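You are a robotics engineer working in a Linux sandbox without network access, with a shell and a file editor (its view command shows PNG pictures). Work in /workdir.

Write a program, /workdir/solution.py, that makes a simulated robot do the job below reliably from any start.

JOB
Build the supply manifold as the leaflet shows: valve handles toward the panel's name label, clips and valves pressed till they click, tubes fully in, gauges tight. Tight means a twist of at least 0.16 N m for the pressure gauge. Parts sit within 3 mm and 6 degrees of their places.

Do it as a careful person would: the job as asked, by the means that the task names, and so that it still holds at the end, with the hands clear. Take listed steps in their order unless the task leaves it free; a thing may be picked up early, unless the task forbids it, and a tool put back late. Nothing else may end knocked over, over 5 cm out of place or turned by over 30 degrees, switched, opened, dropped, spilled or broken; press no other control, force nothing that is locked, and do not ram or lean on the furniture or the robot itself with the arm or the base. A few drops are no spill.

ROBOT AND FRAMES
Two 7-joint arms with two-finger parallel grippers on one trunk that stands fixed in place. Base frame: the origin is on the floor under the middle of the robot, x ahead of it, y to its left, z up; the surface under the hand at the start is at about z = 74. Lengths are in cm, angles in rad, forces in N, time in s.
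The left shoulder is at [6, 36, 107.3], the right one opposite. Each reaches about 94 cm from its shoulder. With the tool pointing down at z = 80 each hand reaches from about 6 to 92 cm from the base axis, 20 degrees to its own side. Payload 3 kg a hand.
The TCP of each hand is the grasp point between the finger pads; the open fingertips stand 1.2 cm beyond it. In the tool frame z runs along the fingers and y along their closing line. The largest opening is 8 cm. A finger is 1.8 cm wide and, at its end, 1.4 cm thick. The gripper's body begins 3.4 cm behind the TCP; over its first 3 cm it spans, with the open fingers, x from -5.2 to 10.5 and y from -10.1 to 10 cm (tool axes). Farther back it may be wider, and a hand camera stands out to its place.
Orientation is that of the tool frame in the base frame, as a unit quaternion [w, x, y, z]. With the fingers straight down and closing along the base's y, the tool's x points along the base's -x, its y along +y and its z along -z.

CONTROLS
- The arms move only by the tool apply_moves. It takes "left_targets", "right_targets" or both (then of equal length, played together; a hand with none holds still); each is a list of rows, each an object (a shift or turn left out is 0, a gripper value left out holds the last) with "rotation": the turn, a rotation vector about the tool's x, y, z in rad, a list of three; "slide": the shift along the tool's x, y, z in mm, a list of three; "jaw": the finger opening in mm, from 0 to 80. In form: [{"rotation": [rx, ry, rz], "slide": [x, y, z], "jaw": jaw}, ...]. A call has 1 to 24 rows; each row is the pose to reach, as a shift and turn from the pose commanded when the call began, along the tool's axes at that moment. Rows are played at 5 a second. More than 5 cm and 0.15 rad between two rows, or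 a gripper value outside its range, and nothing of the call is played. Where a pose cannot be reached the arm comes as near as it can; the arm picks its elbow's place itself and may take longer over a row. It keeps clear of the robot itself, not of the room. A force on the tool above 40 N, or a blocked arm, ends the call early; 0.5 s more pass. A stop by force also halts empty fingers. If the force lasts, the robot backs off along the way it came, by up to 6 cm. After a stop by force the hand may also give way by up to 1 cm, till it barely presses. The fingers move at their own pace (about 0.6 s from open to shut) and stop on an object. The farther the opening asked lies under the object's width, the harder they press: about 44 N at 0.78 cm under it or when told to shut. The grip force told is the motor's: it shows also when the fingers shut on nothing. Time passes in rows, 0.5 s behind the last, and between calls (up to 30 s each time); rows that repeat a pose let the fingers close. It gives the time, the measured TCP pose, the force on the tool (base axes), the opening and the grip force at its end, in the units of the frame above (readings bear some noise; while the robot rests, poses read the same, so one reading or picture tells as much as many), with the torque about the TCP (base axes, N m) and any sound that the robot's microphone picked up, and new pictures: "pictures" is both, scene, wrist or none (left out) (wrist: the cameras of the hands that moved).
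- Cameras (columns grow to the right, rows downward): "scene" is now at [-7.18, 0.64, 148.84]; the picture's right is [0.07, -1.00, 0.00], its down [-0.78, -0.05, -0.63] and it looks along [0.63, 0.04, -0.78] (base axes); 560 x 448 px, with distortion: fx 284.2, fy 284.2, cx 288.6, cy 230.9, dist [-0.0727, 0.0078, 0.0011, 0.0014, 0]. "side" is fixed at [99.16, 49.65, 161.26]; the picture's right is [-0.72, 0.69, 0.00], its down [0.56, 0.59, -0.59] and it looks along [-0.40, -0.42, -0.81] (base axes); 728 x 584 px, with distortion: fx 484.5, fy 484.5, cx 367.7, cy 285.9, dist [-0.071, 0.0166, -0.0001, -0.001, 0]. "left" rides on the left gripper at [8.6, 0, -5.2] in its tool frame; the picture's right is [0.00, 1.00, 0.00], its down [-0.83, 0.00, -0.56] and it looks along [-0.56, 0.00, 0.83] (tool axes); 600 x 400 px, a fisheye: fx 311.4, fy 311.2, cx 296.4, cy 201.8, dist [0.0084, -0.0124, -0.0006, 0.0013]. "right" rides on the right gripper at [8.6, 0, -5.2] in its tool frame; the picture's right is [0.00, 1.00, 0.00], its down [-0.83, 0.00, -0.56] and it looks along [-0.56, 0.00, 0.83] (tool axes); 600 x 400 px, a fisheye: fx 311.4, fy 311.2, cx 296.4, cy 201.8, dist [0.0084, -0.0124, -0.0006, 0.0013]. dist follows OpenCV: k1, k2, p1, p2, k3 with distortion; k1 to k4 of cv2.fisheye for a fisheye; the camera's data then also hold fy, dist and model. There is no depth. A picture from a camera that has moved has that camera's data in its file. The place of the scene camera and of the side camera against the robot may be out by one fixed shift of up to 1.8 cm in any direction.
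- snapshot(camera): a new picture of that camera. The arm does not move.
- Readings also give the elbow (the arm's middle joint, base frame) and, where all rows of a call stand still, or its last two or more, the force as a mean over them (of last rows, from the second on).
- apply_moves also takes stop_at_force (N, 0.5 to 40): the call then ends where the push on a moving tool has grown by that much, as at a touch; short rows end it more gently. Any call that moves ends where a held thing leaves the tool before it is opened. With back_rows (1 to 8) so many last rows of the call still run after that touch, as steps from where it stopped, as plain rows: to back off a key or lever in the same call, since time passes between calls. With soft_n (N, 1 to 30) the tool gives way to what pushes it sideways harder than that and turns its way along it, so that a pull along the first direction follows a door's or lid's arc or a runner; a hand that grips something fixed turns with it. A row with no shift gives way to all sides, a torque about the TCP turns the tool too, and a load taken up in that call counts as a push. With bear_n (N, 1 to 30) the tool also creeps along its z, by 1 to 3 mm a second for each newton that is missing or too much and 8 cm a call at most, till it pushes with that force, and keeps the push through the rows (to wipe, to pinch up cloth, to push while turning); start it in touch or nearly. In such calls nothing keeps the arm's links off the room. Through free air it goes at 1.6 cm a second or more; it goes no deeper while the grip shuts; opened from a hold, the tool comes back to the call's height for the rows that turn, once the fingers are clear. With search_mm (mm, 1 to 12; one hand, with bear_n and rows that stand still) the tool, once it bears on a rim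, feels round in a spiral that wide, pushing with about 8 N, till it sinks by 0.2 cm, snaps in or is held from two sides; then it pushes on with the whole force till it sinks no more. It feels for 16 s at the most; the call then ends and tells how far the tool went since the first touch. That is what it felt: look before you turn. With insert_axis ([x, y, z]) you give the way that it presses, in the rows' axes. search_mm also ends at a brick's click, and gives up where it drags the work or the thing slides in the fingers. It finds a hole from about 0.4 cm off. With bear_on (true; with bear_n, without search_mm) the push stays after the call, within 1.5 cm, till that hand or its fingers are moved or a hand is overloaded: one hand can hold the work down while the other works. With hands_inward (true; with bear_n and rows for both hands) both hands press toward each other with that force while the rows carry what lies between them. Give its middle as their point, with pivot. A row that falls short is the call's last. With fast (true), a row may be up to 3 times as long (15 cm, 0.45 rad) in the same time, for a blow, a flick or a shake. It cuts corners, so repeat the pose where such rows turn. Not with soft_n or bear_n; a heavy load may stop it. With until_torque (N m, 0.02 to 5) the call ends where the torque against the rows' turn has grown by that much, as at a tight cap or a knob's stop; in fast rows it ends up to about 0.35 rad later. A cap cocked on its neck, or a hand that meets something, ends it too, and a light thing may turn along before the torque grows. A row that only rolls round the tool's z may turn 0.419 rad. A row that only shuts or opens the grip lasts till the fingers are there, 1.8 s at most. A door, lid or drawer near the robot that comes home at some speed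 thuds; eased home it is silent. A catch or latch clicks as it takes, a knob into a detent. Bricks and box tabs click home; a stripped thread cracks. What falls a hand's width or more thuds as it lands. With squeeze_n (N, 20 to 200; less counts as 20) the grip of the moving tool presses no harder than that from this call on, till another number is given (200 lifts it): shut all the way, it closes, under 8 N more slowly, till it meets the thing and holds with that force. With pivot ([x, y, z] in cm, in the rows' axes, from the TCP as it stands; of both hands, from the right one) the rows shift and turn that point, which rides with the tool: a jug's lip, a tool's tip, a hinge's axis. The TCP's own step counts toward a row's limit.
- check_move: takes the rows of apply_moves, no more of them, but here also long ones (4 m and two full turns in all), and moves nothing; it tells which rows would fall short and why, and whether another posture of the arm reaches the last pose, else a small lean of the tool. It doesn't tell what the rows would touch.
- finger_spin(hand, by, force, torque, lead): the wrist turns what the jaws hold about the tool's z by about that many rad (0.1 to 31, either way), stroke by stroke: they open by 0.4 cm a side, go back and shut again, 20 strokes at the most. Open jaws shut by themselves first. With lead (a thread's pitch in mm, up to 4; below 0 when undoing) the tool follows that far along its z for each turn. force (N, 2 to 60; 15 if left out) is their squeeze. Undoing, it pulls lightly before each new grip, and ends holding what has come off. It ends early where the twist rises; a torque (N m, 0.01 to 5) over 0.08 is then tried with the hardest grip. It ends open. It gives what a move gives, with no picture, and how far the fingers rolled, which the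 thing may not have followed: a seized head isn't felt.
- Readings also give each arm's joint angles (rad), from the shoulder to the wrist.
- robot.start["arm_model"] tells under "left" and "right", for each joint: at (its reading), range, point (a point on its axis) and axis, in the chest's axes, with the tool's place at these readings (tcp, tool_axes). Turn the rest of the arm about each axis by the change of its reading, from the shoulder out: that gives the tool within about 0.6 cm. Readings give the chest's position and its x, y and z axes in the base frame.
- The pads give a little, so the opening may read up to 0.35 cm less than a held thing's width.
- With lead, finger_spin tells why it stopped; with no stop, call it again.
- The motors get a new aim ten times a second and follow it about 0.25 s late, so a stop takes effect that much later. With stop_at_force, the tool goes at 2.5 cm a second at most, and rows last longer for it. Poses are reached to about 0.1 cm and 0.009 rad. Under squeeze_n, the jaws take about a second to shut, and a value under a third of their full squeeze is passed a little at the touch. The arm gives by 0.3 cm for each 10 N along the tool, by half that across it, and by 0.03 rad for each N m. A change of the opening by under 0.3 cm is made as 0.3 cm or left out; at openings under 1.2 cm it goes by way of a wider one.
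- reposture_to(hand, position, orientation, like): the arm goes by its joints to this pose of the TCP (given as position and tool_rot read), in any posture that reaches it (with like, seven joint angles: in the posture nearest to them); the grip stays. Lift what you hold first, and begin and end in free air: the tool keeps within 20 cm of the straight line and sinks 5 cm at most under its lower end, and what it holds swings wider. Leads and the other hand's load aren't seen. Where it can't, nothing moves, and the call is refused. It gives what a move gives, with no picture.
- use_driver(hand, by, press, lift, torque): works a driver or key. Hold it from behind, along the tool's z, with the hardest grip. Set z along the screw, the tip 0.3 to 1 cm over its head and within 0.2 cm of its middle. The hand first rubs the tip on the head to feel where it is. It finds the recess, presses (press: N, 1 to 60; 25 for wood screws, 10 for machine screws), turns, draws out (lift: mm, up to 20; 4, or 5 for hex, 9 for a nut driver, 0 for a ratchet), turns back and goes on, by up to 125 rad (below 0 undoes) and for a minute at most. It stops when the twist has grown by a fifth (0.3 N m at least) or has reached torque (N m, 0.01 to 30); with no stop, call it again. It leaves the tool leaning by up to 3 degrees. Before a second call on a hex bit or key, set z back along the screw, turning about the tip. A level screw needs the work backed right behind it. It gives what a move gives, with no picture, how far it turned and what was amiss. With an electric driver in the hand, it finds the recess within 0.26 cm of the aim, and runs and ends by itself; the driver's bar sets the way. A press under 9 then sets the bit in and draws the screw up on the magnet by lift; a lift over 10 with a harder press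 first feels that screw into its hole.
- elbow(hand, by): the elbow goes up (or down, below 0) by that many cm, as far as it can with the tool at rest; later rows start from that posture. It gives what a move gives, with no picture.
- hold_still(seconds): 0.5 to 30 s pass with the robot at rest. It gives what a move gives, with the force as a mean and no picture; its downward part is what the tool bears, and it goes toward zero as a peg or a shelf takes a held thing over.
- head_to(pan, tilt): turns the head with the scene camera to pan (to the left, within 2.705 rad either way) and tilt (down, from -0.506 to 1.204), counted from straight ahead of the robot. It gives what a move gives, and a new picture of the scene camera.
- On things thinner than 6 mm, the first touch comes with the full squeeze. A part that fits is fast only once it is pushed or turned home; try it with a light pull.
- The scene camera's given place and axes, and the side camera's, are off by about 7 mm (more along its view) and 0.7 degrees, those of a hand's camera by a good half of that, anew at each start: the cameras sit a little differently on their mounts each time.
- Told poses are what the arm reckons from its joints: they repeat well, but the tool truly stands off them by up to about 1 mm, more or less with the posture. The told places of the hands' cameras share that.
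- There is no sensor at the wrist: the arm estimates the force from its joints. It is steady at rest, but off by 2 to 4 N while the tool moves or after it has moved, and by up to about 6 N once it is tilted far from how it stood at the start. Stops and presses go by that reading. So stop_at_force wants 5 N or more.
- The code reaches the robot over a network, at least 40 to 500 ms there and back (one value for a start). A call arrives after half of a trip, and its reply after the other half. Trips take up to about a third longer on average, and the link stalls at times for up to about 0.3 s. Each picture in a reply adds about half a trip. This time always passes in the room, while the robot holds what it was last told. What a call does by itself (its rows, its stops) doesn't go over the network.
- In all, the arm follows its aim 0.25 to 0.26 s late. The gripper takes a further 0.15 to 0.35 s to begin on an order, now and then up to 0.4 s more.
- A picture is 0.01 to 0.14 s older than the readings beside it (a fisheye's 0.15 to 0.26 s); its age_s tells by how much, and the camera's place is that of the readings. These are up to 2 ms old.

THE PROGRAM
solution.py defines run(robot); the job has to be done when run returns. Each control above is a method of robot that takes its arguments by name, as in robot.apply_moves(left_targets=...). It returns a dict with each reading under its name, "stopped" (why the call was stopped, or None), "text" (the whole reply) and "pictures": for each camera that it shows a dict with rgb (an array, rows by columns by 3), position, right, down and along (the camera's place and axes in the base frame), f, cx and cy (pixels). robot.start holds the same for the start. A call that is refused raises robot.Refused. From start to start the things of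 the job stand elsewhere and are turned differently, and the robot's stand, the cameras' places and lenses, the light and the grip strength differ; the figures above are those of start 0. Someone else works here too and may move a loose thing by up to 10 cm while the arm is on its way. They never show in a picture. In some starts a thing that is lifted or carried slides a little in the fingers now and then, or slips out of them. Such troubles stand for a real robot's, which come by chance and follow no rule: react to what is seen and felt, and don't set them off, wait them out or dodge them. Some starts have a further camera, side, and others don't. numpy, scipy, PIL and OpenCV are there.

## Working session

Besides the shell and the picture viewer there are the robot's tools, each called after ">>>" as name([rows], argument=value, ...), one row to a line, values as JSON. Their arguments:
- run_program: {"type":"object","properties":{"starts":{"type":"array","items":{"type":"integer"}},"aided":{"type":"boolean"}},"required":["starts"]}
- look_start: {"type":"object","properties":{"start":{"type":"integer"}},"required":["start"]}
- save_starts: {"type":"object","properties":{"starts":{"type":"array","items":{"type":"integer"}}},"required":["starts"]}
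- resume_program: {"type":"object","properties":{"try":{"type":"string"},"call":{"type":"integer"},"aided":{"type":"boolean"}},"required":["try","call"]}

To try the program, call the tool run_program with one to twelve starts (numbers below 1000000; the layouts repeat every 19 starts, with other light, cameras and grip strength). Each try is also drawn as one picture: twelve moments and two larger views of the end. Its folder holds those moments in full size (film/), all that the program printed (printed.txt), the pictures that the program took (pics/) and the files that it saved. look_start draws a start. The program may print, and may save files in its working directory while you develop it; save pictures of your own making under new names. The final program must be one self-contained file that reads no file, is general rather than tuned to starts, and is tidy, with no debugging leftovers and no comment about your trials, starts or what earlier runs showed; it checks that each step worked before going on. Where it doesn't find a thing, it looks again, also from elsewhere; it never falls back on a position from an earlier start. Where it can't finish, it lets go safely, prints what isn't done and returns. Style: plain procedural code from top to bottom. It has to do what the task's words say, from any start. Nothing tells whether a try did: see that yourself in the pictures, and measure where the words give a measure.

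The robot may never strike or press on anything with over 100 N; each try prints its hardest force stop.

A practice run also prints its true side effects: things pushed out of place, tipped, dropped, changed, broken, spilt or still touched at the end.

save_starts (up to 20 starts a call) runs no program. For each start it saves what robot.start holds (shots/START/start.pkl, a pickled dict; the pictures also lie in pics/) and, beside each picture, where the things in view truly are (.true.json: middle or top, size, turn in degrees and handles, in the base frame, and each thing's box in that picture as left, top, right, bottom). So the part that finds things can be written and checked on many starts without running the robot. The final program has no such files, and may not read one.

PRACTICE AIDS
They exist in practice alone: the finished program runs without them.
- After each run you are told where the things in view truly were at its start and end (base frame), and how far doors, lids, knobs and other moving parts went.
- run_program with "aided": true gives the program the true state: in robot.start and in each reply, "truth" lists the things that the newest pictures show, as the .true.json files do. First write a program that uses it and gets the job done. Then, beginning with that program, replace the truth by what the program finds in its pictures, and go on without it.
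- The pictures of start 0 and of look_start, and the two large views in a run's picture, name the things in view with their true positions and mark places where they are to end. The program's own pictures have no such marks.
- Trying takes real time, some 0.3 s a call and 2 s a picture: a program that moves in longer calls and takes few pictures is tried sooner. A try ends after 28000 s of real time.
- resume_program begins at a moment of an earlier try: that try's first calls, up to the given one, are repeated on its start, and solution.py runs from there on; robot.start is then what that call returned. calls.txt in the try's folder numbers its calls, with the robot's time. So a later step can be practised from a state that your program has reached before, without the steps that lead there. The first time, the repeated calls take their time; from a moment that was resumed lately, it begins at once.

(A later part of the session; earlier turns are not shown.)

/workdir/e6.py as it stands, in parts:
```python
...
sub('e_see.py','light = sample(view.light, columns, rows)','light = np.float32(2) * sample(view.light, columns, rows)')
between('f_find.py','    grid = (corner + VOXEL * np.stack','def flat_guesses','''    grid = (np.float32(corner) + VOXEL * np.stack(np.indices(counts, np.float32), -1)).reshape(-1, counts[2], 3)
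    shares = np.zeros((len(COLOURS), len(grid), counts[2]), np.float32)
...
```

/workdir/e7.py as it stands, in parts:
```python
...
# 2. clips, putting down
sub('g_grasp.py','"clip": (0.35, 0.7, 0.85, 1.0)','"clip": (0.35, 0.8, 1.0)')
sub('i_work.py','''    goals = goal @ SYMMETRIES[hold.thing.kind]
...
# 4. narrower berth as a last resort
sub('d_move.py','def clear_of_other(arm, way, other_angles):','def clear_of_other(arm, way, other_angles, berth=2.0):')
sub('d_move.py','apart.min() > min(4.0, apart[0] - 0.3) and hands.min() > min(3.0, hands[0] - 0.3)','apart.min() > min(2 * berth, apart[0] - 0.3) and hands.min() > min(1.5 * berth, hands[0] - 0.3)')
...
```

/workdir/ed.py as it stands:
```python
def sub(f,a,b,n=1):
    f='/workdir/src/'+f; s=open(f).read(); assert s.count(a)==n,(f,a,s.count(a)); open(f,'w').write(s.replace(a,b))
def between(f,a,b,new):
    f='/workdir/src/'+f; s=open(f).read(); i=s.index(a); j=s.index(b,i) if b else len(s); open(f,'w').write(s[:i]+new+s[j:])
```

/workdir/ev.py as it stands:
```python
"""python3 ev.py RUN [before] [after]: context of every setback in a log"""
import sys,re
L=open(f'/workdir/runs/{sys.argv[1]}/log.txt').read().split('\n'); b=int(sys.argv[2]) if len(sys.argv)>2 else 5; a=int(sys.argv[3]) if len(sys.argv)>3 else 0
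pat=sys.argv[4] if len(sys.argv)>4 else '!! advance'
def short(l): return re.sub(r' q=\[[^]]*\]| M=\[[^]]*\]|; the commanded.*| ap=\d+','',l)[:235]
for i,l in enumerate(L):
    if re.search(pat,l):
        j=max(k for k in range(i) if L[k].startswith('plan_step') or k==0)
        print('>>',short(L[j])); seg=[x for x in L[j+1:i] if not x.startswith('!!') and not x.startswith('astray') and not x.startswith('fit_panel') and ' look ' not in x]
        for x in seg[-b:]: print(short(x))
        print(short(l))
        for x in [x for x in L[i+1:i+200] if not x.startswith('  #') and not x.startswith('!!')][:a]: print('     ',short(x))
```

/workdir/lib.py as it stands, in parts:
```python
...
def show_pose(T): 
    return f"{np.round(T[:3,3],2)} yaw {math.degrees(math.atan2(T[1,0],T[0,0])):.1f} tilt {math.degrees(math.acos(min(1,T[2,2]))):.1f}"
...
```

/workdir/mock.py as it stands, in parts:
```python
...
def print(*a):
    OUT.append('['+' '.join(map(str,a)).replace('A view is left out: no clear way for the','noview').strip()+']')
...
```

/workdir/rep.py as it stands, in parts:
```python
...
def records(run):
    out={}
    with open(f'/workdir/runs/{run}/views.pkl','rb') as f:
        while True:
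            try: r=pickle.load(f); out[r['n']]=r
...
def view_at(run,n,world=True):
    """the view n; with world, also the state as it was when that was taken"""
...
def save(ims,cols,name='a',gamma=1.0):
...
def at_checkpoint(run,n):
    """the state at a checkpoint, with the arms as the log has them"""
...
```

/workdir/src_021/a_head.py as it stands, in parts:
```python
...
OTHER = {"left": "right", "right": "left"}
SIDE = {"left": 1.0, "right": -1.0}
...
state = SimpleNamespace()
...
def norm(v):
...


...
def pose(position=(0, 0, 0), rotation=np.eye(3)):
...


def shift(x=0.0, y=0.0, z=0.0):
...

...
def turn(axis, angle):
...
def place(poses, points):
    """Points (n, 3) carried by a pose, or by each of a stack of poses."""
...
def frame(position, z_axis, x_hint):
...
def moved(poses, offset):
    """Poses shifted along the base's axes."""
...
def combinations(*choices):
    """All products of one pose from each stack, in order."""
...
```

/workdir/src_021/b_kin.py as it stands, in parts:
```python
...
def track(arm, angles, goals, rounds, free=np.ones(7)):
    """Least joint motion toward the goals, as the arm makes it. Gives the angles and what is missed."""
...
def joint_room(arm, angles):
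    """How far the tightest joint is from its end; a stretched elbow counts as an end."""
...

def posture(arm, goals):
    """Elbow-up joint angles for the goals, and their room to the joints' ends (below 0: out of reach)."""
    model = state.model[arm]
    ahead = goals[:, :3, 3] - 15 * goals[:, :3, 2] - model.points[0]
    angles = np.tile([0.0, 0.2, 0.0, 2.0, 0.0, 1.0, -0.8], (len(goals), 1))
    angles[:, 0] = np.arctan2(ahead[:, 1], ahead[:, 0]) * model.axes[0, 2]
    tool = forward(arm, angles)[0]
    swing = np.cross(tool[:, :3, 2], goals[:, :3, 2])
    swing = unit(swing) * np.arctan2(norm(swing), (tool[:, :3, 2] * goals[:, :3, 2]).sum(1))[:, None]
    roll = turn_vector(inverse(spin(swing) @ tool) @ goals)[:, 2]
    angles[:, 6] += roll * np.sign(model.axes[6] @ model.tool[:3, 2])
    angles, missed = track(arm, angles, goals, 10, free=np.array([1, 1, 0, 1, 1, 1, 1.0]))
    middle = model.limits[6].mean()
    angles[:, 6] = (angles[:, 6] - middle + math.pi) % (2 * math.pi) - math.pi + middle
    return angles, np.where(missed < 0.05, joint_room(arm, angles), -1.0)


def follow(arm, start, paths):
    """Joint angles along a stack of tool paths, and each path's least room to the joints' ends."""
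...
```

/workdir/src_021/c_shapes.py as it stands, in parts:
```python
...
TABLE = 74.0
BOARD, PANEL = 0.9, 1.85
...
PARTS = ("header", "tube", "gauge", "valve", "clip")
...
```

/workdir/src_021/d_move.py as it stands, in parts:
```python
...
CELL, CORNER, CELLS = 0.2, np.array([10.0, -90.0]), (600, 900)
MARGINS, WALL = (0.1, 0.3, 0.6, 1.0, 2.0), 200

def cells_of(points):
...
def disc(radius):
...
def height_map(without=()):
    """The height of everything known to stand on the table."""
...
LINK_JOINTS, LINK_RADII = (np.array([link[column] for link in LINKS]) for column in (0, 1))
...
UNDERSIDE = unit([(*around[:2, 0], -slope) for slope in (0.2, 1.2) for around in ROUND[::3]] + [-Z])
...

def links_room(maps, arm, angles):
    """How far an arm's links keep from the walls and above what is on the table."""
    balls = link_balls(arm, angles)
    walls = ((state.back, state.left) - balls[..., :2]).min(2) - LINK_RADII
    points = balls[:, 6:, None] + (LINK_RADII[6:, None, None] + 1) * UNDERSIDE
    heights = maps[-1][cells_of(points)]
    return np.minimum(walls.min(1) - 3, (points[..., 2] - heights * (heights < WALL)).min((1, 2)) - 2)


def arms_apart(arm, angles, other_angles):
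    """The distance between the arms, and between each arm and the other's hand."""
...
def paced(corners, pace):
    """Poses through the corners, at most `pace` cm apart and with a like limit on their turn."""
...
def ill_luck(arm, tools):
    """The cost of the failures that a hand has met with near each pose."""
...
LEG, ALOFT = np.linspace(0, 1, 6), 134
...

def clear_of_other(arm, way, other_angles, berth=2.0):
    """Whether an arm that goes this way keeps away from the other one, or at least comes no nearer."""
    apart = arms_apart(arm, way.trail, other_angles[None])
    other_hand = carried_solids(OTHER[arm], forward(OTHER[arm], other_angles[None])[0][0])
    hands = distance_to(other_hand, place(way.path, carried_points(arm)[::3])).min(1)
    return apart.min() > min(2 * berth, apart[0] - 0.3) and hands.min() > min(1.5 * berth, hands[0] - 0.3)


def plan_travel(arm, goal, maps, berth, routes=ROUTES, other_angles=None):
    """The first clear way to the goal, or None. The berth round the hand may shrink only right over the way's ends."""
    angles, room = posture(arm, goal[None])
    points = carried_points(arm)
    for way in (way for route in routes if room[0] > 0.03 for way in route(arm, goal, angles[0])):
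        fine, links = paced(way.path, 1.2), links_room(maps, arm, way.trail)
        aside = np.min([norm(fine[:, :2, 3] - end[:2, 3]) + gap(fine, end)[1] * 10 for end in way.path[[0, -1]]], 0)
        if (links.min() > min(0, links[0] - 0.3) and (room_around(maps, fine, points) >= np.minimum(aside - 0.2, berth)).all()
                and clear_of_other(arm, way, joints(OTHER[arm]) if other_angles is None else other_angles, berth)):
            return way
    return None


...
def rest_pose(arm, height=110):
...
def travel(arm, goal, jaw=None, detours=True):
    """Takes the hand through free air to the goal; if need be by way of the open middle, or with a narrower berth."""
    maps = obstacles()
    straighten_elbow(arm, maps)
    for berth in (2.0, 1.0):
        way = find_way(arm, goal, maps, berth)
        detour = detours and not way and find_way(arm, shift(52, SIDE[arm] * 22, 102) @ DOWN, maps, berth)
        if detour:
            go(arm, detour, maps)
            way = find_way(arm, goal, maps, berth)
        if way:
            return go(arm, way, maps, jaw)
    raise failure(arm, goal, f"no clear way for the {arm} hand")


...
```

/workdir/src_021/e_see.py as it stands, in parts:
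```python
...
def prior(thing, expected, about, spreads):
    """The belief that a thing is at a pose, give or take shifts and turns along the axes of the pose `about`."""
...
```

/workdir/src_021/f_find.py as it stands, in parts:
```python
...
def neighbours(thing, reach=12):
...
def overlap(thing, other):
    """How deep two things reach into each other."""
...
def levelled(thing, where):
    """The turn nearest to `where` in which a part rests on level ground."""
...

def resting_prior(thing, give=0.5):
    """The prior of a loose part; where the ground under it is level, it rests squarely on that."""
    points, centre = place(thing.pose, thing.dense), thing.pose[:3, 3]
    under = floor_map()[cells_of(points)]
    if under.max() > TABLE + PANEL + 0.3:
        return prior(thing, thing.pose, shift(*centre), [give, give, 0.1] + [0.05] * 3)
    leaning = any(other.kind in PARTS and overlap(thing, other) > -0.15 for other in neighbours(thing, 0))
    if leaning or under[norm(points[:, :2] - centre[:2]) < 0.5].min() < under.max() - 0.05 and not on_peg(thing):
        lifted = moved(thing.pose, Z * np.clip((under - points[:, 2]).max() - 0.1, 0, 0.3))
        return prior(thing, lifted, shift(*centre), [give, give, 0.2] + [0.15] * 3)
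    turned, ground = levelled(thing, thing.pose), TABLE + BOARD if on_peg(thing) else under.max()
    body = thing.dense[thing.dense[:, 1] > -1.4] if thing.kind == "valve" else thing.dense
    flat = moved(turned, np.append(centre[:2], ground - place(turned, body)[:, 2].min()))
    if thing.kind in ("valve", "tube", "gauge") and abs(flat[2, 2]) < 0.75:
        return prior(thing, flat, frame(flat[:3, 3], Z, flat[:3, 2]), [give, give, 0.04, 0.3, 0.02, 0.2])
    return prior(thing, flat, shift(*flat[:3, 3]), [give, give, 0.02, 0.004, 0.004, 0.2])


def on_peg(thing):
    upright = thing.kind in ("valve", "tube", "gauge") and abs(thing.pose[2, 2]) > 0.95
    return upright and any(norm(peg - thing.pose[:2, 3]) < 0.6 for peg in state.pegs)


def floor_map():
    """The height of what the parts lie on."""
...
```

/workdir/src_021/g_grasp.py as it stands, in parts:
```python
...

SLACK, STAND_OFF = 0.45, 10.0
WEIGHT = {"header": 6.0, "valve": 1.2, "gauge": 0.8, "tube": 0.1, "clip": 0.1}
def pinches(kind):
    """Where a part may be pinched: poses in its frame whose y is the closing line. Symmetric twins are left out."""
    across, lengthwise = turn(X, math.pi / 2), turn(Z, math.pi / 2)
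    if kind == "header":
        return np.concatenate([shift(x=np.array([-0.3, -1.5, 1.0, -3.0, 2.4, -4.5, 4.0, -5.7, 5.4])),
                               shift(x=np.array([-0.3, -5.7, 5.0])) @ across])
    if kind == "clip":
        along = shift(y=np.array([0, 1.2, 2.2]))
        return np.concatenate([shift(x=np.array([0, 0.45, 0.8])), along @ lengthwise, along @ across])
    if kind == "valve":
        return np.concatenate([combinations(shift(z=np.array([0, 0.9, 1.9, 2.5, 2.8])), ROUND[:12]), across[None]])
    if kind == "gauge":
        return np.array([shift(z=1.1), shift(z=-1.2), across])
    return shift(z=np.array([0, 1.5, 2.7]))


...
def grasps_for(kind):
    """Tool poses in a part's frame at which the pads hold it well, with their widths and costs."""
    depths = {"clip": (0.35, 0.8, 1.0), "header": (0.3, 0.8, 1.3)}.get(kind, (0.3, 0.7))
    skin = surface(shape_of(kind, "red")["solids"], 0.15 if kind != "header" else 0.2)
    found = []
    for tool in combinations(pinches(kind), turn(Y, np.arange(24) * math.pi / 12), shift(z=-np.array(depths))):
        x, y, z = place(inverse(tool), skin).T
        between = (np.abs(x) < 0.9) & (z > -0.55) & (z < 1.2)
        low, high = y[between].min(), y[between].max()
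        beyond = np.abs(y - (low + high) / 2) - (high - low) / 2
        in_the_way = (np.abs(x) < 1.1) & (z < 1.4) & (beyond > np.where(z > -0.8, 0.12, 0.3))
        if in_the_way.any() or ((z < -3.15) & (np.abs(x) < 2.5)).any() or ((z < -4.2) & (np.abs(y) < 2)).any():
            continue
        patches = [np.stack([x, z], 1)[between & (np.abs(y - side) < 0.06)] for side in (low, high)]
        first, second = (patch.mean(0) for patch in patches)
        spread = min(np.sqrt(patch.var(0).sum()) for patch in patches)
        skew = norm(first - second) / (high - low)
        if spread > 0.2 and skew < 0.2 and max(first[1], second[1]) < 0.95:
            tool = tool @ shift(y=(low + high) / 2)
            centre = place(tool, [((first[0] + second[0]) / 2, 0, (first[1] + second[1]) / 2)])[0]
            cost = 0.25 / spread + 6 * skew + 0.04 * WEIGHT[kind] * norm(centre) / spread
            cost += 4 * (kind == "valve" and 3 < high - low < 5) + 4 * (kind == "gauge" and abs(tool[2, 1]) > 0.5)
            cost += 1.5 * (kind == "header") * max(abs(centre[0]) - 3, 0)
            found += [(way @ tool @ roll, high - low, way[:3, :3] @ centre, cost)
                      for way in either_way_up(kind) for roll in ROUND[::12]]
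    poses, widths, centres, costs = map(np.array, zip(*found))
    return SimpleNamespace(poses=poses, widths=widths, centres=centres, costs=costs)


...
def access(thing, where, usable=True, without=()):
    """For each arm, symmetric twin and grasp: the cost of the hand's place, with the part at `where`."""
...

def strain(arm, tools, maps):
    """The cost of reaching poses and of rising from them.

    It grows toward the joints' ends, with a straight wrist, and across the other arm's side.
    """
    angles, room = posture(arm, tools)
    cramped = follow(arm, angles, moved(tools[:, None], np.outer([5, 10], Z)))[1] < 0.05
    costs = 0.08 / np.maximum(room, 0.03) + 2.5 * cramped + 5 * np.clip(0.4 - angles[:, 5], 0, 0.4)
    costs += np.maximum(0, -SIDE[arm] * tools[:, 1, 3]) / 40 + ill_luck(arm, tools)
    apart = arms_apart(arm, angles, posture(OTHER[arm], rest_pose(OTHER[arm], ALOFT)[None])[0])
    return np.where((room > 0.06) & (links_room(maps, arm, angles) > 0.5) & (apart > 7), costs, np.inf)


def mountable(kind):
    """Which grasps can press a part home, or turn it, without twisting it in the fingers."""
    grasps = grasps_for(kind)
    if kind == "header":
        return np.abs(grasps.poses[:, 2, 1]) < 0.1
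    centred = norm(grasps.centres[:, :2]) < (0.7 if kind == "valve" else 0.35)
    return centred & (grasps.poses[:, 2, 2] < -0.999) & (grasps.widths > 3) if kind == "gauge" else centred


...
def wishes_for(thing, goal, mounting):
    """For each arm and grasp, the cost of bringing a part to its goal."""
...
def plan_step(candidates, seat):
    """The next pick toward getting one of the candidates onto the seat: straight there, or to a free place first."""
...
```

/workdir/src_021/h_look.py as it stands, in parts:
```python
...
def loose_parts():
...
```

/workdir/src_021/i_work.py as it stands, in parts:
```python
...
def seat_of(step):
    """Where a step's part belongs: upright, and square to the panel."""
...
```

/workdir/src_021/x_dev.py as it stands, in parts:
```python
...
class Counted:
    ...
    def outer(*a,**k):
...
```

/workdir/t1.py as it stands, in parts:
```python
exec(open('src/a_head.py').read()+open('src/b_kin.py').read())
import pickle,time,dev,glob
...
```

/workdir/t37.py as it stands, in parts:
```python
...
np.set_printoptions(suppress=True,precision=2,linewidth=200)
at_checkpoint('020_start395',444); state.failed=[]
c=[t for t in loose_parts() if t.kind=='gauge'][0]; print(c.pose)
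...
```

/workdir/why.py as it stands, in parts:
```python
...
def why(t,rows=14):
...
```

```bash
cd /workdir && export OMP_NUM_THREADS=1 OPENBLAS_NUM_THREADS=1 && cat > t41.py <<'EOF'
from why import *
for n in (822,848,863):
    at_checkpoint('021_start411',n); state.failed=[]
    step=[s for s in state.steps if not s.part][0]
    c=[t for t in loose_parts() if (t.kind,t.colour)==(step.kind,step.colour)]
    w=wishes_for(c[0],seat_of(step),True); print(n,show_pose(c[0].pose),{k:v.min() for k,v in w.items()},{k:v.min() for k,v in access(c[0],c[0].pose).items()}, plan_step(c,seat_of(step)).cost)
R=records('021_start411'); 
for n in (815,840,856):
    n=max(k for k in R if k<=n); view_at('021_start411',n); why([t for t in loose_parts() if t.kind=='valve'][0],4)
at_checkpoint('021_start414',793)
c=[t for t in loose_parts() if t.kind=='valve'][1]
h=height_map(); r,cc=cells_of(c.pose[:3,3]); sub=h[r-60:r+60,cc-90:cc+90]
im=cv2.applyColorMap(np.uint8(np.clip((sub-73.5)*50,0,255)),cv2.COLORMAP_TURBO)[...,::-1].copy()
R=records('021_start414'); ns=[n for n in R if 725<n<770]; print(ns)
save([cv2.resize(im[::-1,::-1],(600,400),interpolation=cv2.INTER_NEAREST)]+[view_at('021_start414',n).rgb for n in ns[:5]],3)
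EOF
python3 t41.py
```

```text
822 [ 79.2  -18.19  75.23] yaw 166.2 tilt 88.7 {'left': 1.032540129144005, 'right': 1.5563344914129953} {'left': inf, 'right': 2.5293389501351817} 11.145503866056497
848 [ 79.21 -18.19  75.23] yaw 167.2 tilt 89.0 {'left': 1.0326740417700409, 'right': 1.5569095305893823} {'left': inf, 'right': 1.6311574681807424} 10.247851459813674
863 [ 79.21 -18.19  75.22] yaw 167.0 tilt 88.9 {'left': 1.0310483818930092, 'right': 1.5553387704602268} {'left': inf, 'right': 1.6583841825431558} 10.275029930452586
valve [ 79.11 -18.22  75.16] yaw 169.7 tilt 89.7 n 784 finger ok 32 palm ok 59 both 4
   w f p lean yz zx zy | room room4 links strain (left, right)
[[ 5.92  0.3   0.6  13.13 -0.01  0.22 -0.04 -1.   -1.   -4.6    inf  0.74  0.83 -1.73   inf]
 [ 5.92  0.3   0.6  13.13 -0.01  0.22 -0.04 -1.   -1.   -4.6    inf  0.74  0.83 -1.73   inf]
 [ 5.92  0.3   0.6  13.13 -0.01  0.22 -0.04 -1.   -1.   -4.93   inf  0.73  0.82 -2.12   inf]
 [ 5.92  0.3   0.6  13.13 -0.01  0.22 -0.04 -1.   -1.   -4.93   inf  0.73  0.82 -2.12   inf]]
valve [ 79.13 -18.22  75.15] yaw 170.5 tilt 89.9 n 790 finger ok 32 palm ok 59 both 4
   w f p lean yz zx zy | room room4 links strain (left, right)
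[[ 5.92  0.3   0.6  13.13 -0.    0.22 -0.04 -1.   -1.   -4.57   inf  0.74  0.83 -1.72   inf]
 [ 5.92  0.3   0.6  13.13 -0.    0.22 -0.04 -1.   -1.   -4.57   inf  0.74  0.83 -1.72   inf]
 [ 5.92  0.3   0.6  13.13 -0.    0.22 -0.04 -1.   -1.   -4.89   inf  0.73  0.82 -2.11   inf]
 [ 5.92  0.3   0.6  13.13 -0.    0.22 -0.04 -1.   -1.   -4.89   inf  0.73  0.82 -2.11   inf]]
valve [ 79.05 -18.24  75.15] yaw 165.5 tilt 88.6 n 784 finger ok 24 palm ok 68 both 2
   w f p lean yz zx zy | room room4 links strain (left, right)
[[ 5.92  0.3   0.6  13.08 -0.02  0.22 -0.06 -1.   -1.   -4.67   inf  0.74  0.83 -1.71   inf]
 [ 5.92  0.3   0.6  13.08 -0.02  0.22 -0.06 -1.   -1.   -4.67   inf  0.74  0.83 -1.71   inf]]
[730, 734, 735, 741, 745, 747, 753, 756, 760, 762, 767]
```

View /workdir/v/a.png

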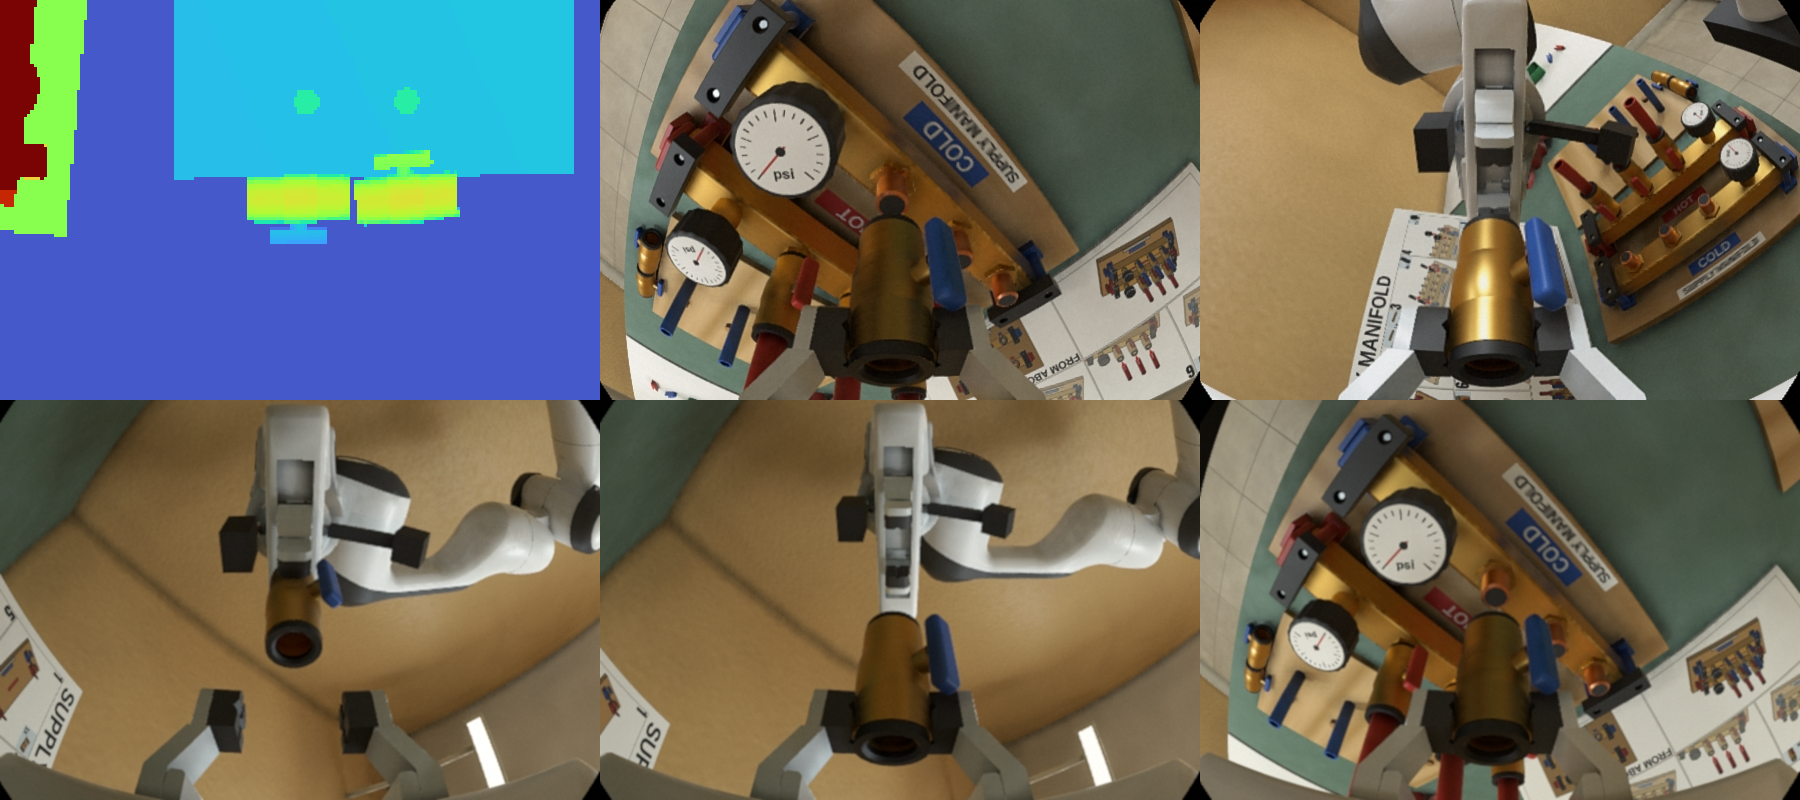

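```bash
cd /workdir && export OMP_NUM_THREADS=1 OPENBLAS_NUM_THREADS=1 && cat > e9.py <<'EOF'
from ed import *
between('f_find.py','def resting_prior','def on_peg','''def resting_prior(thing, give=0.5):
    """The prior of a loose part: it touches the ground, and rests squarely on it where that is level."""
    floor, points, centre = floor_map(), place(thing.pose, thing.dense), thing.pose[:3, 3]
    under, body = floor[cells_of(points)], thing.dense[thing.dense[:, 1] > (-1.4 if thing.kind == "valve" else -np.inf)]
    if under.max() > TABLE + PANEL + 0.3:
        return prior(thing, thing.pose, shift(*centre), [give, give, 0.1] + [0.05] * 3)
    leaning = any(other.kind in PARTS and overlap(thing, other) > -0.15 for other in neighbours(thing, 0))
    if leaning or under[norm(points[:, :2] - centre[:2]) < 0.5].min() < under.max() - 0.05 and not on_peg(thing):
        points = place(thing.pose, body)
        sunk = (cv2.erode(floor, disc(2))[cells_of(points)] - points[:, 2]).max()
        lifted, doubt = (moved(thing.pose, min(sunk, 0.4) * Z), 0.04) if sunk > -0.12 else (thing.pose, 0.15)
        return prior(thing, lifted, shift(*centre), [give, give, doubt] + [0.15] * 3)
    turned, ground = levelled(thing, thing.pose), TABLE + BOARD if on_peg(thing) else under.max()
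    flat = moved(turned, np.append(centre[:2], ground - place(turned, body)[:, 2].min()))
    if thing.kind in ("valve", "tube", "gauge") and abs(flat[2, 2]) < 0.75:
        return prior(thing, flat, frame(flat[:3, 3], Z, flat[:3, 2]), [give, give, 0.04, 0.3, 0.02, 0.2])
    return prior(thing, flat, shift(*flat[:3, 3]), [give, give, 0.02, 0.004, 0.004, 0.2])


''')
sub('d_move.py','''def links_room(maps, arm, angles):
    """How far an arm's links keep from the walls and above what is on the table."""''','''def links_room(maps, arm, angles, berth=WIDE):
    """How far an arm's links keep from the walls and above what is on the table, beyond their berth."""''')
sub('d_move.py','(LINK_RADII[6:, None, None] + 1) * UNDERSIDE','(LINK_RADII[6:, None, None] + 1.5 * berth - 2) * UNDERSIDE')
sub('d_move.py','MARGINS, WALL = (0.1, 0.3, 0.6, 1.0, 2.0), 200','MARGINS, WIDE, NARROW, WALL = (0.1, 0.3, 0.6, 1.0, 2.0), 2.0, 1.0, 200')
sub('d_move.py','other_angles, berth=2.0):','other_angles, berth=WIDE):')
sub('d_move.py','for berth in (2.0, 1.0):','for berth in (WIDE, NARROW):')
sub('d_move.py','paced(way.path, 1.2), links_room(maps, arm, way.trail)','paced(way.path, 1.2), links_room(maps, arm, way.trail, berth)')
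between('g_grasp.py','def strain','def mountable','''def strain(arm, tools, maps):
    """The cost of reaching poses, of backing off from them and of rising from them.

    It grows toward the joints' ends, with a straight wrist, with links near things, and across the other arm's side.
    """
    angles, room = posture(arm, tools)
    backed = track(arm, angles, tools @ shift(z=-4), 3, free=ELBOW_UP)[0]
    rising = follow(arm, angles, moved(tools[:, None], np.outer([4, 10], Z)))[0]
    room = np.min([room, joint_room(arm, backed) + 0.005, joint_room(arm, rising[:, 0]) + 0.03], 0)
    costs = 0.08 / np.maximum(room, 0.03) + 2.5 * (joint_room(arm, rising[:, 1]) < 0.05) + 5 * np.clip(0.4 - angles[:, 5], 0, 0.4)
    costs += np.maximum(0, -SIDE[arm] * tools[:, 1, 3]) / 40 + ill_luck(arm, tools) + 6 * (links_room(maps, arm, angles) < 0.5)
    apart = arms_apart(arm, angles, posture(OTHER[arm], rest_pose(OTHER[arm], ALOFT)[None])[0])
    return np.where((room > 0.06) & (links_room(maps, arm, angles, NARROW) > 0.5) & (apart > 7), costs, np.inf)


''')
sub('b_kin.py','free=np.array([1, 1, 0, 1, 1, 1, 1.0]))','free=ELBOW_UP)')
sub('b_kin.py','def posture(arm, goals):','''# The joints that may move while the elbow stays up.
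ELBOW_UP = np.array([1, 1, 0, 1, 1, 1, 1.0])


def posture(arm, goals):''')
sub('g_grasp.py','return np.array([shift(z=1.1), shift(z=-1.2), across])','return np.array([shift(z=1.1), shift(z=-1.2), across, shift(1.5, 0, 1.2) @ across])')
sub('g_grasp.py','.get(kind, (0.3, 0.7))','.get(kind, (0.3, 0.7, 0.95))')
sub('g_grasp.py','''    for tool in combinations(pinches(kind), turn(Y, np.arange(24) * math.pi / 12), shift(z=-np.array(depths))):
''','''    for pinch, depth in itertools.product(combinations(pinches(kind), turn(Y, np.arange(24) * math.pi / 12)), depths):
        tool = pinch @ shift(z=-depth)
''')
sub('g_grasp.py','max(first[1], second[1]) < 0.95:','max(first[1], second[1]) < 0.97:')
sub('g_grasp.py','''            cost += 1.5 * (kind == "header") * max(abs(centre[0]) - 3, 0)
''','''            cost += 1.5 * (kind == "header") * max(abs(centre[0]) - 3, 0) + 4 * (depth == SHALLOW)
''')
sub('g_grasp.py','(0.3, 0.7, 0.95))','(0.3, 0.7, SHALLOW))')
sub('g_grasp.py','SLACK, STAND_OFF = 0.45, 10.0','SLACK, SHALLOW, STAND_OFF = 0.45, 0.95, 10.0')
EOF
python3 e9.py; cat > t42.py <<'EOF'
from why import *
for k in PARTS:
    t=time.time(); g=grasps_for(k); print(k,len(g.poses),dict(zip(*[x.tolist() for x in np.unique(g.widths.round(1),return_counts=True)])),round(time.time()-t,1))
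def replan(run,n,refit=None):
    at_checkpoint(run,n); state.failed=[]
    step=[s for s in state.steps if not s.part][0]
    c=[t for t in loose_parts() if (t.kind,t.colour)==(step.kind,step.colour)]
    for t in c: t.pose=resting_prior(t)[1]; print('  ',show_pose(t.pose))
    t=time.time(); p=plan_step(c,seat_of(step)); print(run,n,round(time.time()-t,1),p.cost,*([p.thing.kind,p.arm,p.width,p.mounting,(p.thing.pose@p.grasp)[:3,2]] if np.isfinite(p.cost) else []))
replan('020_start395',444); replan('021_start414',793); replan('021_start411',804)
view_at('021_start411',815); why([t for t in loose_parts() if t.kind=='valve'][0],4)
EOF
python3 t42.py
```

```text
header 244 {2.9: 244} 0.2
tube 680 {1.6: 680} 0.0
gauge 470 {2.1: 68, 4.2: 154, 4.4: 248} 0.1
valve 8072 {2.6: 3692, 2.7: 200, 2.8: 2248, 3.9: 144, 4.0: 1500, 5.9: 288} 0.7
clip 2356 {1.2: 740, 1.8: 772, 5.8: 844} 0.1
   [ 68.2  -26.25  76.08] yaw -163.2 tilt 89.7
020_start395 444 15.4 18.025224864765775 gauge right 2.0500000000000003 False [-0.    0.01 -1.  ]
   [ 36.11 -41.57  75.39] yaw 179.6 tilt 89.2
   [ 36.12 -35.13  75.39] yaw -177.5 tilt 89.5
021_start414 793 26.4 12.658442292294941 valve left 4.029597059430666 True [ 0.16 -0.26 -0.95]
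   [ 79.2  -18.22  75.28] yaw 166.6 tilt 88.9
021_start411 804 2.4 10.32055232496695 valve right 5.92 True [ 0.26 -0.06 -0.96]
valve [ 79.11 -18.22  75.16] yaw 169.7 tilt 89.7 n 1136 finger ok 62 palm ok 93 both 8
   w f p lean yz zx zy | room room4 links strain (left, right)
[[ 5.92  0.3   0.6  13.13 -0.01  0.22 -0.04 -1.   -1.   -4.4    inf  0.75  0.84 -1.49  6.11]
 [ 5.92  0.3   0.6  13.13 -0.01  0.22 -0.04 -1.   -1.   -4.4    inf  0.75  0.84 -1.49  6.11]
 [ 5.92  0.3   0.6  13.13 -0.01  0.22 -0.04 -1.   -1.   -4.6    inf  0.74  0.83 -1.73  6.11]
 [ 5.92  0.3   0.6  13.13 -0.01  0.22 -0.04 -1.   -1.   -4.6    inf  0.74  0.83 -1.73  6.11]]
```

```bash
cd /workdir && tail -n +70 mock.py; for r in 408 417 400 405; do python3 ev.py 021_start$r 0 0 2>/dev/null | cut -c1-200 | head -24; done
```

```text
    if not os.environ.get('NOTOUR'): OUT.append(f'views {len(tour())}')
    nud,th,state.mount=pickle.load(open(f'det/{n}.pkl','rb')); state.things=[new_thing(*t[:3]) for t in th]
    lay_ground(TABLE,0.4); mark_pegs(); state.panel=[t for t in state.things if t.kind=='panel'][0]
    for t in state.things:
        if t.kind in PARTS: t.pose=resting_prior(t)[1]
        if t.kind in REVERSIBLE and (t.pose[2,2]<-0.5 or abs(t.pose[2,2])<0.5 and RNG.random()<0.5): t.pose=t.pose@FLIP
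    state.steps=leaflet_steps()
if __name__=='__main__':
    for n in map(int,sys.argv[1:]):
        OUT=[]; t0=time.time(); RNG=np.random.default_rng(n+100*int(os.environ.get('SEED',0))); world(n); r=state.robot
        for i,step in enumerate(state.steps):
            if not accomplish(step): OUT.append(f'FAILED {i}'); break
        for a in ARMS: travel(a,rest_pose(a))
        builtins.print(n,f'{time.time()-t0:.0f}s t{r.t:.0f} rep{r.rep}/{r.big} wall{r.wall:.1f} ap{r.apart:.1f} room{r.room:.2f}',' '.join(OUT),flush=True)
>> plan_step: 0.3s cost 1.8 clip at [ 68.59 -35.21  75.48] r[-0.  -0.  84.2] right w5.80 grasp [0.26 0.   0.97] r[  -0. -165.   -0.] lean 15 way None mounting True goal [64.47 -0.36 80.39] r[ -0.   -0
  #222 359.8 apply r 16r [139.5  -3.4 -56.2] 1.7 j67.0  -> p=[62.45, -47.29, 86.93] F=[-0.6, -1.7, 0.6] o=6.6 g=0.0 | 
  #223 363.6 apply r 16r [-13.2 145.7 -39.1] 1.82 j67.0  -> p=[68.75, -33.94, 90.35] F=[0.4, -2.1, 0.6] o=6.6 g=0.1 | 
  #224 365.1 repos r  {'position': [68.75, -33.94, 90.35], 'orientation': [-0.1, -0.67, 0.74, -0.09], 'like': [0.09, 0.47, 0.0, 1.86, -0.34, 0.89, -1.16]} -> p=[68.74, -33.94, 90.33] F=[-1.5, -1.3, 0.
  #226 366.8 apply r 4r [-26.7  -0.   96.3] 0.01 j67.0  -> p=[68.77, -33.86, 80.33] F=[-0.5, -2.2, 2.3] o=6.6 g=0.0 | 
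  #228 369.6 apply r 10r [ 0.5  0.8 40.1] 0.01 j-1 {'stop_at_force': 9} -> p=[68.57, -34.99, 76.49] F=[0.7, 0.0, 1.0] o=6.6 g=0.0 | 
  #229 371.5 apply r 5r [0. 0. 0.] 0.0 j0.0  -> p=[68.57, -34.98, 76.5] F=[0.78, 0.11, 1.0] o=5.75 g=37.8 | 
  #230 373.1 apply r 5r [0. 0. 0.] 0.0 j0.0  -> p=[68.57, -34.98, 76.5] F=[0.8, 0.12, 0.99] o=5.75 g=38.4 | 
  #231 375.5 apply r 8r [ 10.2   0.1 -38.7] 0.0 j-1 {'stop_at_force': 14.2} -> p=[68.62, -34.94, 80.49] F=[0.8, -0.8, -1.0] o=5.75 g=38.1 | 
fit_held: clip sup 0.66 moved in tool [-0.05  0.01  0.  ] r[0.3 0.  0.1] now [ 68.6  -35.15  79.51] r[-0.  -0.4 84. ] T?
pick: DONE
  #233 379.7 apply r 17r [-318.2   77.6 -133.9] 0.12 j-1  -> p=[64.38, -0.18, 85.35] F=[0.5, -0.4, -0.5] o=5.75 g=37.8 | 
fit_held: clip sup 0.98 moved in tool [-0.13 -0.01  0.17] r[-0.6  0.8 -0.5] now [64.37 -0.33 84.18] r[ -1.4  -0.1 -88.6] T?
  #235 381.7 apply r 6r [-5.  -1.4 22.4] 0.02 j-1 {'stop_at_force': 9} -> p=[64.49, -0.25, 83.04] F=[0.1, -1.3, 1.1] o=5.75 g=38.1 | 
fit_held: clip sup 0.52 moved in tool [ 0.82  0.04 -1.06] r[-5.3 10.8 -6.1] now [64.35 -1.13 83.15] r[-13.3  -3.4 -84.3] DOUBT T?
  #237 388.5 apply l 2r [-0.2 -0.   1.1] 0.0 j-1  -> p=[37.01, 36.0, 110.0] F=[-0.7, -0.7, 1.4] o=6.69 g=0.0 | 
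side_views: 0
fit_held: clip sup 0.45 moved in tool [0. 0. 0.] r[-0. -0. -0.] now [64.35 -1.12 83.16] r[-13.3  -3.4 -84.3] DOUBT T?
  #238 390.8 apply r 11r [-9.6 -2.2  8.3] 0.23 j-1 {'stop_at_force': 9} -> p=[64.6, 0.04, 82.67] F=[0.7, -1.3, 0.1] o=5.75 g=37.7 | stopped in row 8 (right hand): the force on the tool changed by as m
  #239 392.8 apply r 7r [  3.6  -2.1 -29.7] 0.0 j-1  -> p=[64.59, 0.03, 85.63] F=[1.5, -1.8, -1.0] o=5.75 g=37.8 | 
!! advance: the right hand did not get to its aim (stopped in row 8 (right hand): the force on the tool changed by as much as was asked
>> plan_step: 1.8s cost 1.2 tube at [72.28 16.29 78.66] r[   0.1   -0.1 -158.4] left w1.58 grasp [-0.   0.   2.2] r[ 142.8 -109.6    0. ] lean 0 way None mounting True goal [73.24 -4.05 88.04] r[ -0. 
  #639 1271.0 apply l 12r [-351.7 -198.1  152.5] 0.94 j25.0  -> p=[72.17, 16.27, 94.82] F=[-0.5, 0.7, 1.8] o=2.53 g=0.0 | 
  #641 1272.6 apply l 4r [-0.3  1.2 99.7] 0.0 j25.0  -> p=[72.32, 16.27, 84.79] F=[0.3, -0.4, 0.6] o=2.53 g=0.0 | 
>> plan_step: 0.5s cost 7.2 clip at [41.83 30.23 74.89] r[-126.2   -2.1 -126.5] right w5.80 grasp [ 1.14  0.   -0.4 ] r[-90.   -0.  155.9] lean 30 way ('[-0.   0.   0.8] r[127.3 127.3   0. ]', 2.7) mo
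  #205 340.4 apply l 17r [ 108.8  377.  -478.1] 0.13 j-1  -> p=[37.0, 36.15, 133.8] F=[0.4, -1.3, -0.1] o=6.77 g=0.1 | 
  #206 341.4 apply l 2r [-0.  -1.5 -2. ] 0.01 j-1  -> p=[37.07, 35.93, 134.04] F=[0.0, 0.7, -0.5] o=6.77 g=0.1 | 
  #207 343.1 repos l  {'position': [37.07, 35.93, 134.04], 'orientation': [-0.0, -0.0, 1.0, -0.0], 'like': [-0.0, -0.66, 0.0, 1.98, 0.0, 1.82, 0.0]} -> p=[37.1, 35.9, 134.0] F=[-0.4, -2.0, 0.7] o=6.77
  #208 347.7 apply r 19r [-26.9 660.7 204.9] 0.53 j67.0  -> p=[39.36, 30.18, 89.48] F=[-0.4, -0.8, -0.4] o=6.77 g=0.1 | 
  #209 349.2 repos r  {'position': [39.36, 30.18, 89.48], 'orientation': [0.26, -0.01, 0.97, 0.0], 'like': [1.18, 0.72, 0.0, 1.55, -0.7, 0.78, 1.63]} -> p=[39.37, 30.2, 89.43] F=[-1.6, -1.3, -0.8] o=6
  #211 351.0 apply r 4r [49.5 -1.2 86. ] 0.01 j67.0  -> p=[39.33, 30.11, 79.52] F=[-1.3, -0.3, 0.1] o=6.77 g=0.1 | 
  #213 353.8 apply r 10r [-0.1 -0.3 40.4] 0.0 j-1 {'stop_at_force': 9} -> p=[41.36, 30.13, 76.04] F=[-1.2, -0.3, -0.3] o=6.77 g=0.0 | 
  #214 355.8 apply r 5r [0. 0. 0.] 0.0 j0.0  -> p=[41.38, 30.12, 76.05] F=[-1.16, -0.37, -0.35] o=5.72 g=28.8 | 
  #215 357.4 apply r 5r [0. 0. 0.] 0.0 j0.0  -> p=[41.38, 30.12, 76.05] F=[-1.19, -0.37, -0.36] o=5.72 g=29.3 | 
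  #216 359.8 apply r 8r [-20.   -0.  -34.6] 0.0 j-1 {'stop_at_force': 14.2} -> p=[41.42, 30.15, 80.07] F=[-0.3, 0.1, -1.4] o=5.72 g=29.3 | 
fit_held: clip sup 0.84 moved in tool [-0.14  0.02  0.07] r[-0.2  5.1  0.2] now [41.88 30.19 78.9 ] r[-131.6   -2.4 -120.3] T[err [ 0.02 -0.01 -0.02] dyaw -91 tilt 95/90 z 78.9]
pick: DONE
handover right [60.16 -3.53 92.18] r[-53.4  -7.3 -57.6] take [-0.   0.   0.8] r[127.3 127.3   0. ] 1.8000000000000005 2.9857697
  #218 364.3 apply r 17r [ -97.4 -244.9  -92.9] 1.17 j-1  -> p=[46.25, 5.83, 92.97] F=[-1.1, -1.0, 1.6] o=5.72 g=29.3 | 
  #219 368.1 apply r 16r [ -50.8 -152.   -77.8] 1.65 j-1  -> p=[60.71, -4.66, 92.37] F=[-3.2, -0.8, 2.7] o=5.72 g=28.6 | 
  #220 371.3 apply l 13r [-123.2 -145.7  160.8] 1.46 j27.0  -> p=[49.33, 21.31, 117.92] F=[-0.9, -2.0, 0.2] o=2.77 g=0.0 | 
  #221 374.3 apply l 12r [-115.   164.8  212.3] 1.32 j27.0  -> p=[63.52, 4.26, 98.84] F=[-1.2, -1.0, -0.2] o=2.77 g=0.0 | 
  #222 376.1 apply l 6r [ 0.1 -0.1 50. ] 0.01 j-1  -> p=[61.98, 0.73, 95.71] F=[-1.0, -0.6, -0.7] o=2.77 g=0.0 | 
fit_held: clip sup 0.66 moved in tool [ 0.13  0.02 -0.03] r[ 0.7 -4.2  0.3] now [60.16 -3.53 92.11] r[-52.   -3.5 -59.4] T[err [ 0.02  0.04 -0.02] dyaw -180 tilt 50/131 z 92.1]
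  #225 379.4 apply l 12r [-0.5  1.1 50.7] 0.07 j-1 {'stop_at_force': 9} -> p=[60.43, -2.99, 92.64] F=[-0.5, 0.4, -0.7] o=2.77 g=0.0 | 
  #226 381.4 apply l 5r [0. 0. 0.] 0.0 j0.0  -> p=[60.42, -2.98, 92.64] F=[-0.16, 0.51, -0.74] o=1.73 g=29.1 | 
  #227 382.9 apply l 5r [0. 0. 0.] 0.0 j0.0  -> p=[60.42, -2.99, 92.64] F=[-0.11, 0.58, -0.74] o=1.73 g=29.0 | 
  #228 384.9 apply r 5r [0. 0. 0.] 0.0 j67.0  -> p=[60.67, -4.64, 92.32] F=[-1.81, -1.28, 2.61] o=6.73 g=0.2 | 
>> plan_step: 1.0s cost 7.3 clip at [ 40.24 -20.65  74.88] r[116.1 -20.9 116.2] left w5.80 grasp [ 1.16  0.   -0.71] r[  0. -45.   0.] lean 45 way ('[-0.  0.  1.] r[-127.3  127.3   -0. ]', 1.8) mounti
  #223 452.1 apply r 11r [ 173.1 -276.3 -200.8] 0.26 j-1  -> p=[37.0, -36.0, 110.01] F=[0.0, 1.4, -0.4] o=6.73 g=0.1 | 
  #224 457.4 apply l 21r [-563.9  312.9  287.3] 1.77 j67.0  -> p=[36.63, -19.34, 88.93] F=[-0.4, 0.1, 0.0] o=6.66 g=0.0 | 
  #225 458.7 apply l 2r [ 1.6 -0.4  2.6] 0.0 j67.0  -> p=[36.97, -19.4, 88.78] F=[0.0, 0.7, 0.1] o=6.66 g=0.1 | 
  #227 461.2 apply l 4r [-71.1   0.7  68.8] 0.01 j67.0  -> p=[36.82, -19.4, 78.95] F=[0.2, 0.4, 1.4] o=6.66 g=0.0 | 
  #229 464.9 apply l 10r [-0.5 -0.4 40.1] 0.01 j-1 {'stop_at_force': 9} -> p=[39.51, -20.33, 76.03] F=[-0.7, 0.5, 0.6] o=6.66 g=0.1 | 
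  #230 467.2 apply l 5r [0. 0. 0.] 0.0 j0.0  -> p=[39.5, -20.34, 76.05] F=[-0.71, 0.47, 0.66] o=5.74 g=42.7 | 
  #231 469.1 apply l 5r [0. 0. 0.] 0.0 j0.0  -> p=[39.5, -20.34, 76.05] F=[-0.7, 0.46, 0.66] o=5.74 g=42.9 | 
  #232 471.9 apply l 8r [ 28.   -0.  -28.5] 0.0 j-1 {'stop_at_force': 14.2} -> p=[39.45, -20.4, 80.06] F=[0.4, -0.4, -0.2] o=5.74 g=43.1 | 
fit_held: clip sup 0.86 moved in tool [-0.07 -0.04 -0.01] r[0.4 1.4 0.6] now [ 40.09 -20.59  78.87] r[115.1 -21.9 117.4] T?
pick: DONE
handover left [64.16 -5.25 96.32] r[  15.4 -108.7   88.3] take [-0.  0.  1.] r[-127.3  127.3   -0. ] 1.8000000000000005 1.5026956
  #234 476.8 apply l 15r [  92.2  -87.5 -105.6] 1.18 j-1  -> p=[41.76, -11.9, 94.03] F=[0.5, -0.8, 0.4] o=5.74 g=43.3 | 
  #235 480.7 apply l 15r [107.   10.6  20.3] 1.73 j-1  -> p=[50.03, -4.85, 95.59] F=[0.4, -0.7, -0.2] o=5.74 g=43.1 | 
  #236 484.6 apply l 14r [-98.   90.3 -23.6] 1.6 j-1  -> p=[63.4, -4.22, 97.06] F=[-0.7, -0.6, -0.6] o=5.74 g=43.3 | 
  #237 486.5 repos l  {'position': [63.4, -4.22, 97.06], 'orientation': [-0.03, -0.33, 0.8, -0.5], 'like': [0.56, 0.42, 0.0, 1.93, 1.78, 0.58, -0.18]} -> p=[63.36, -4.17, 97.11] F=[-0.4, 0.4, -0.7] o=
  #238 490.0 apply r 13r [-121.9  109.    77.3] 1.45 j27.0  -> p=[49.25, -25.12, 102.26] F=[1.4, 2.3, -1.6] o=2.74 g=0.0 | 
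  #239 493.4 apply r 12r [-51.2 124.   89. ] 1.33 j27.0  -> p=[60.02, -15.33, 95.38] F=[-0.1, 1.0, -4.9] o=2.74 g=0.1 | 
  #240 495.7 apply r 7r [ 1.2 -0.1 50.8] 0.01 j-1  -> p=[61.96, -10.59, 95.94] F=[-0.2, -0.5, -3.7] o=2.74 g=0.0 | 
fit_held: clip sup 0.81 moved in tool [-0.05  0.09 -0.05] r[-0.4 -0.6 -0.7] now [64.07 -4.98 96.25] r[  16.9 -108.6   88.2] T?
  #243 500.4 apply r 12r [-1.8  0.1 50. ] 0.02 j-1 {'stop_at_force': 9} -> p=[63.66, -5.89, 96.14] F=[-1.0, 1.0, -5.6] o=2.74 g=0.0 | 
  #244 502.7 apply r 5r [0. 0. 0.] 0.0 j0.0  -> p=[63.65, -5.91, 96.15] F=[-1.62, 1.05, -4.91] o=1.7 g=42.7 | 
  #245 504.6 apply r 5r [0. 0. 0.] 0.0 j0.0  -> p=[63.65, -5.91, 96.15] F=[-1.91, 1.05, -4.61] o=1.7 g=42.9 | 
  #246 506.9 apply l 5r [0. 0. 0.] 0.0 j67.0  -> p=[63.41, -4.19, 97.06] F=[-0.43, -0.29, -0.84] o=6.73 g=0.0 | 
>> plan_step: 0.3s cost 4.1 clip at [ 50.59 -26.    75.45] r[  0.1  -0.1 -55.4] right w5.80 grasp [-0.19  0.    0.97] r[  -0. -165.   -0.] lean 15 way None mounting True goal [64.72 10.48 80.4 ] r[  0
  #173 299.2 apply r 10r [-140.9   92.4  197.2] 1.0 j67.0  -> p=[50.98, -26.67, 90.19] F=[0.2, 1.0, -0.6] o=6.7 g=0.1 | 
  #175 301.2 apply r 4r [-26.6   0.4  95. ] 0.0 j67.0  -> p=[51.11, -26.73, 80.34] F=[-0.2, 0.4, -0.5] o=6.7 g=0.0 | 
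!! advance: a tube is no longer where it was
>> plan_step: 20.1s cost 16.4 valve at [34.37 38.44 75.56] r[ -88.9  -55.3 -127.3] right w4.05 grasp [ 0.75 -0.47  0.55] r[  7.9 -59.6  13.6] lean 42 way ('[-0.  -0.   3.5] r[-166.3   68.9    0. ]', 1
  #371 876.2 apply r 9r [ 110.7 -256.6 -113.7] 0.52 j-1  -> p=[51.99, -22.06, 101.97] F=[-0.9, 1.5, 0.0] o=3.55 g=0.1 | 
  #372 888.7 apply r 2r [-0.1  0.6 -0.3] 0.0 j-1  -> p=[52.0, -21.99, 102.0] F=[-1.0, 1.1, -0.3] o=3.55 g=0.0 | 
!! advance: no clear way for the right hand
```

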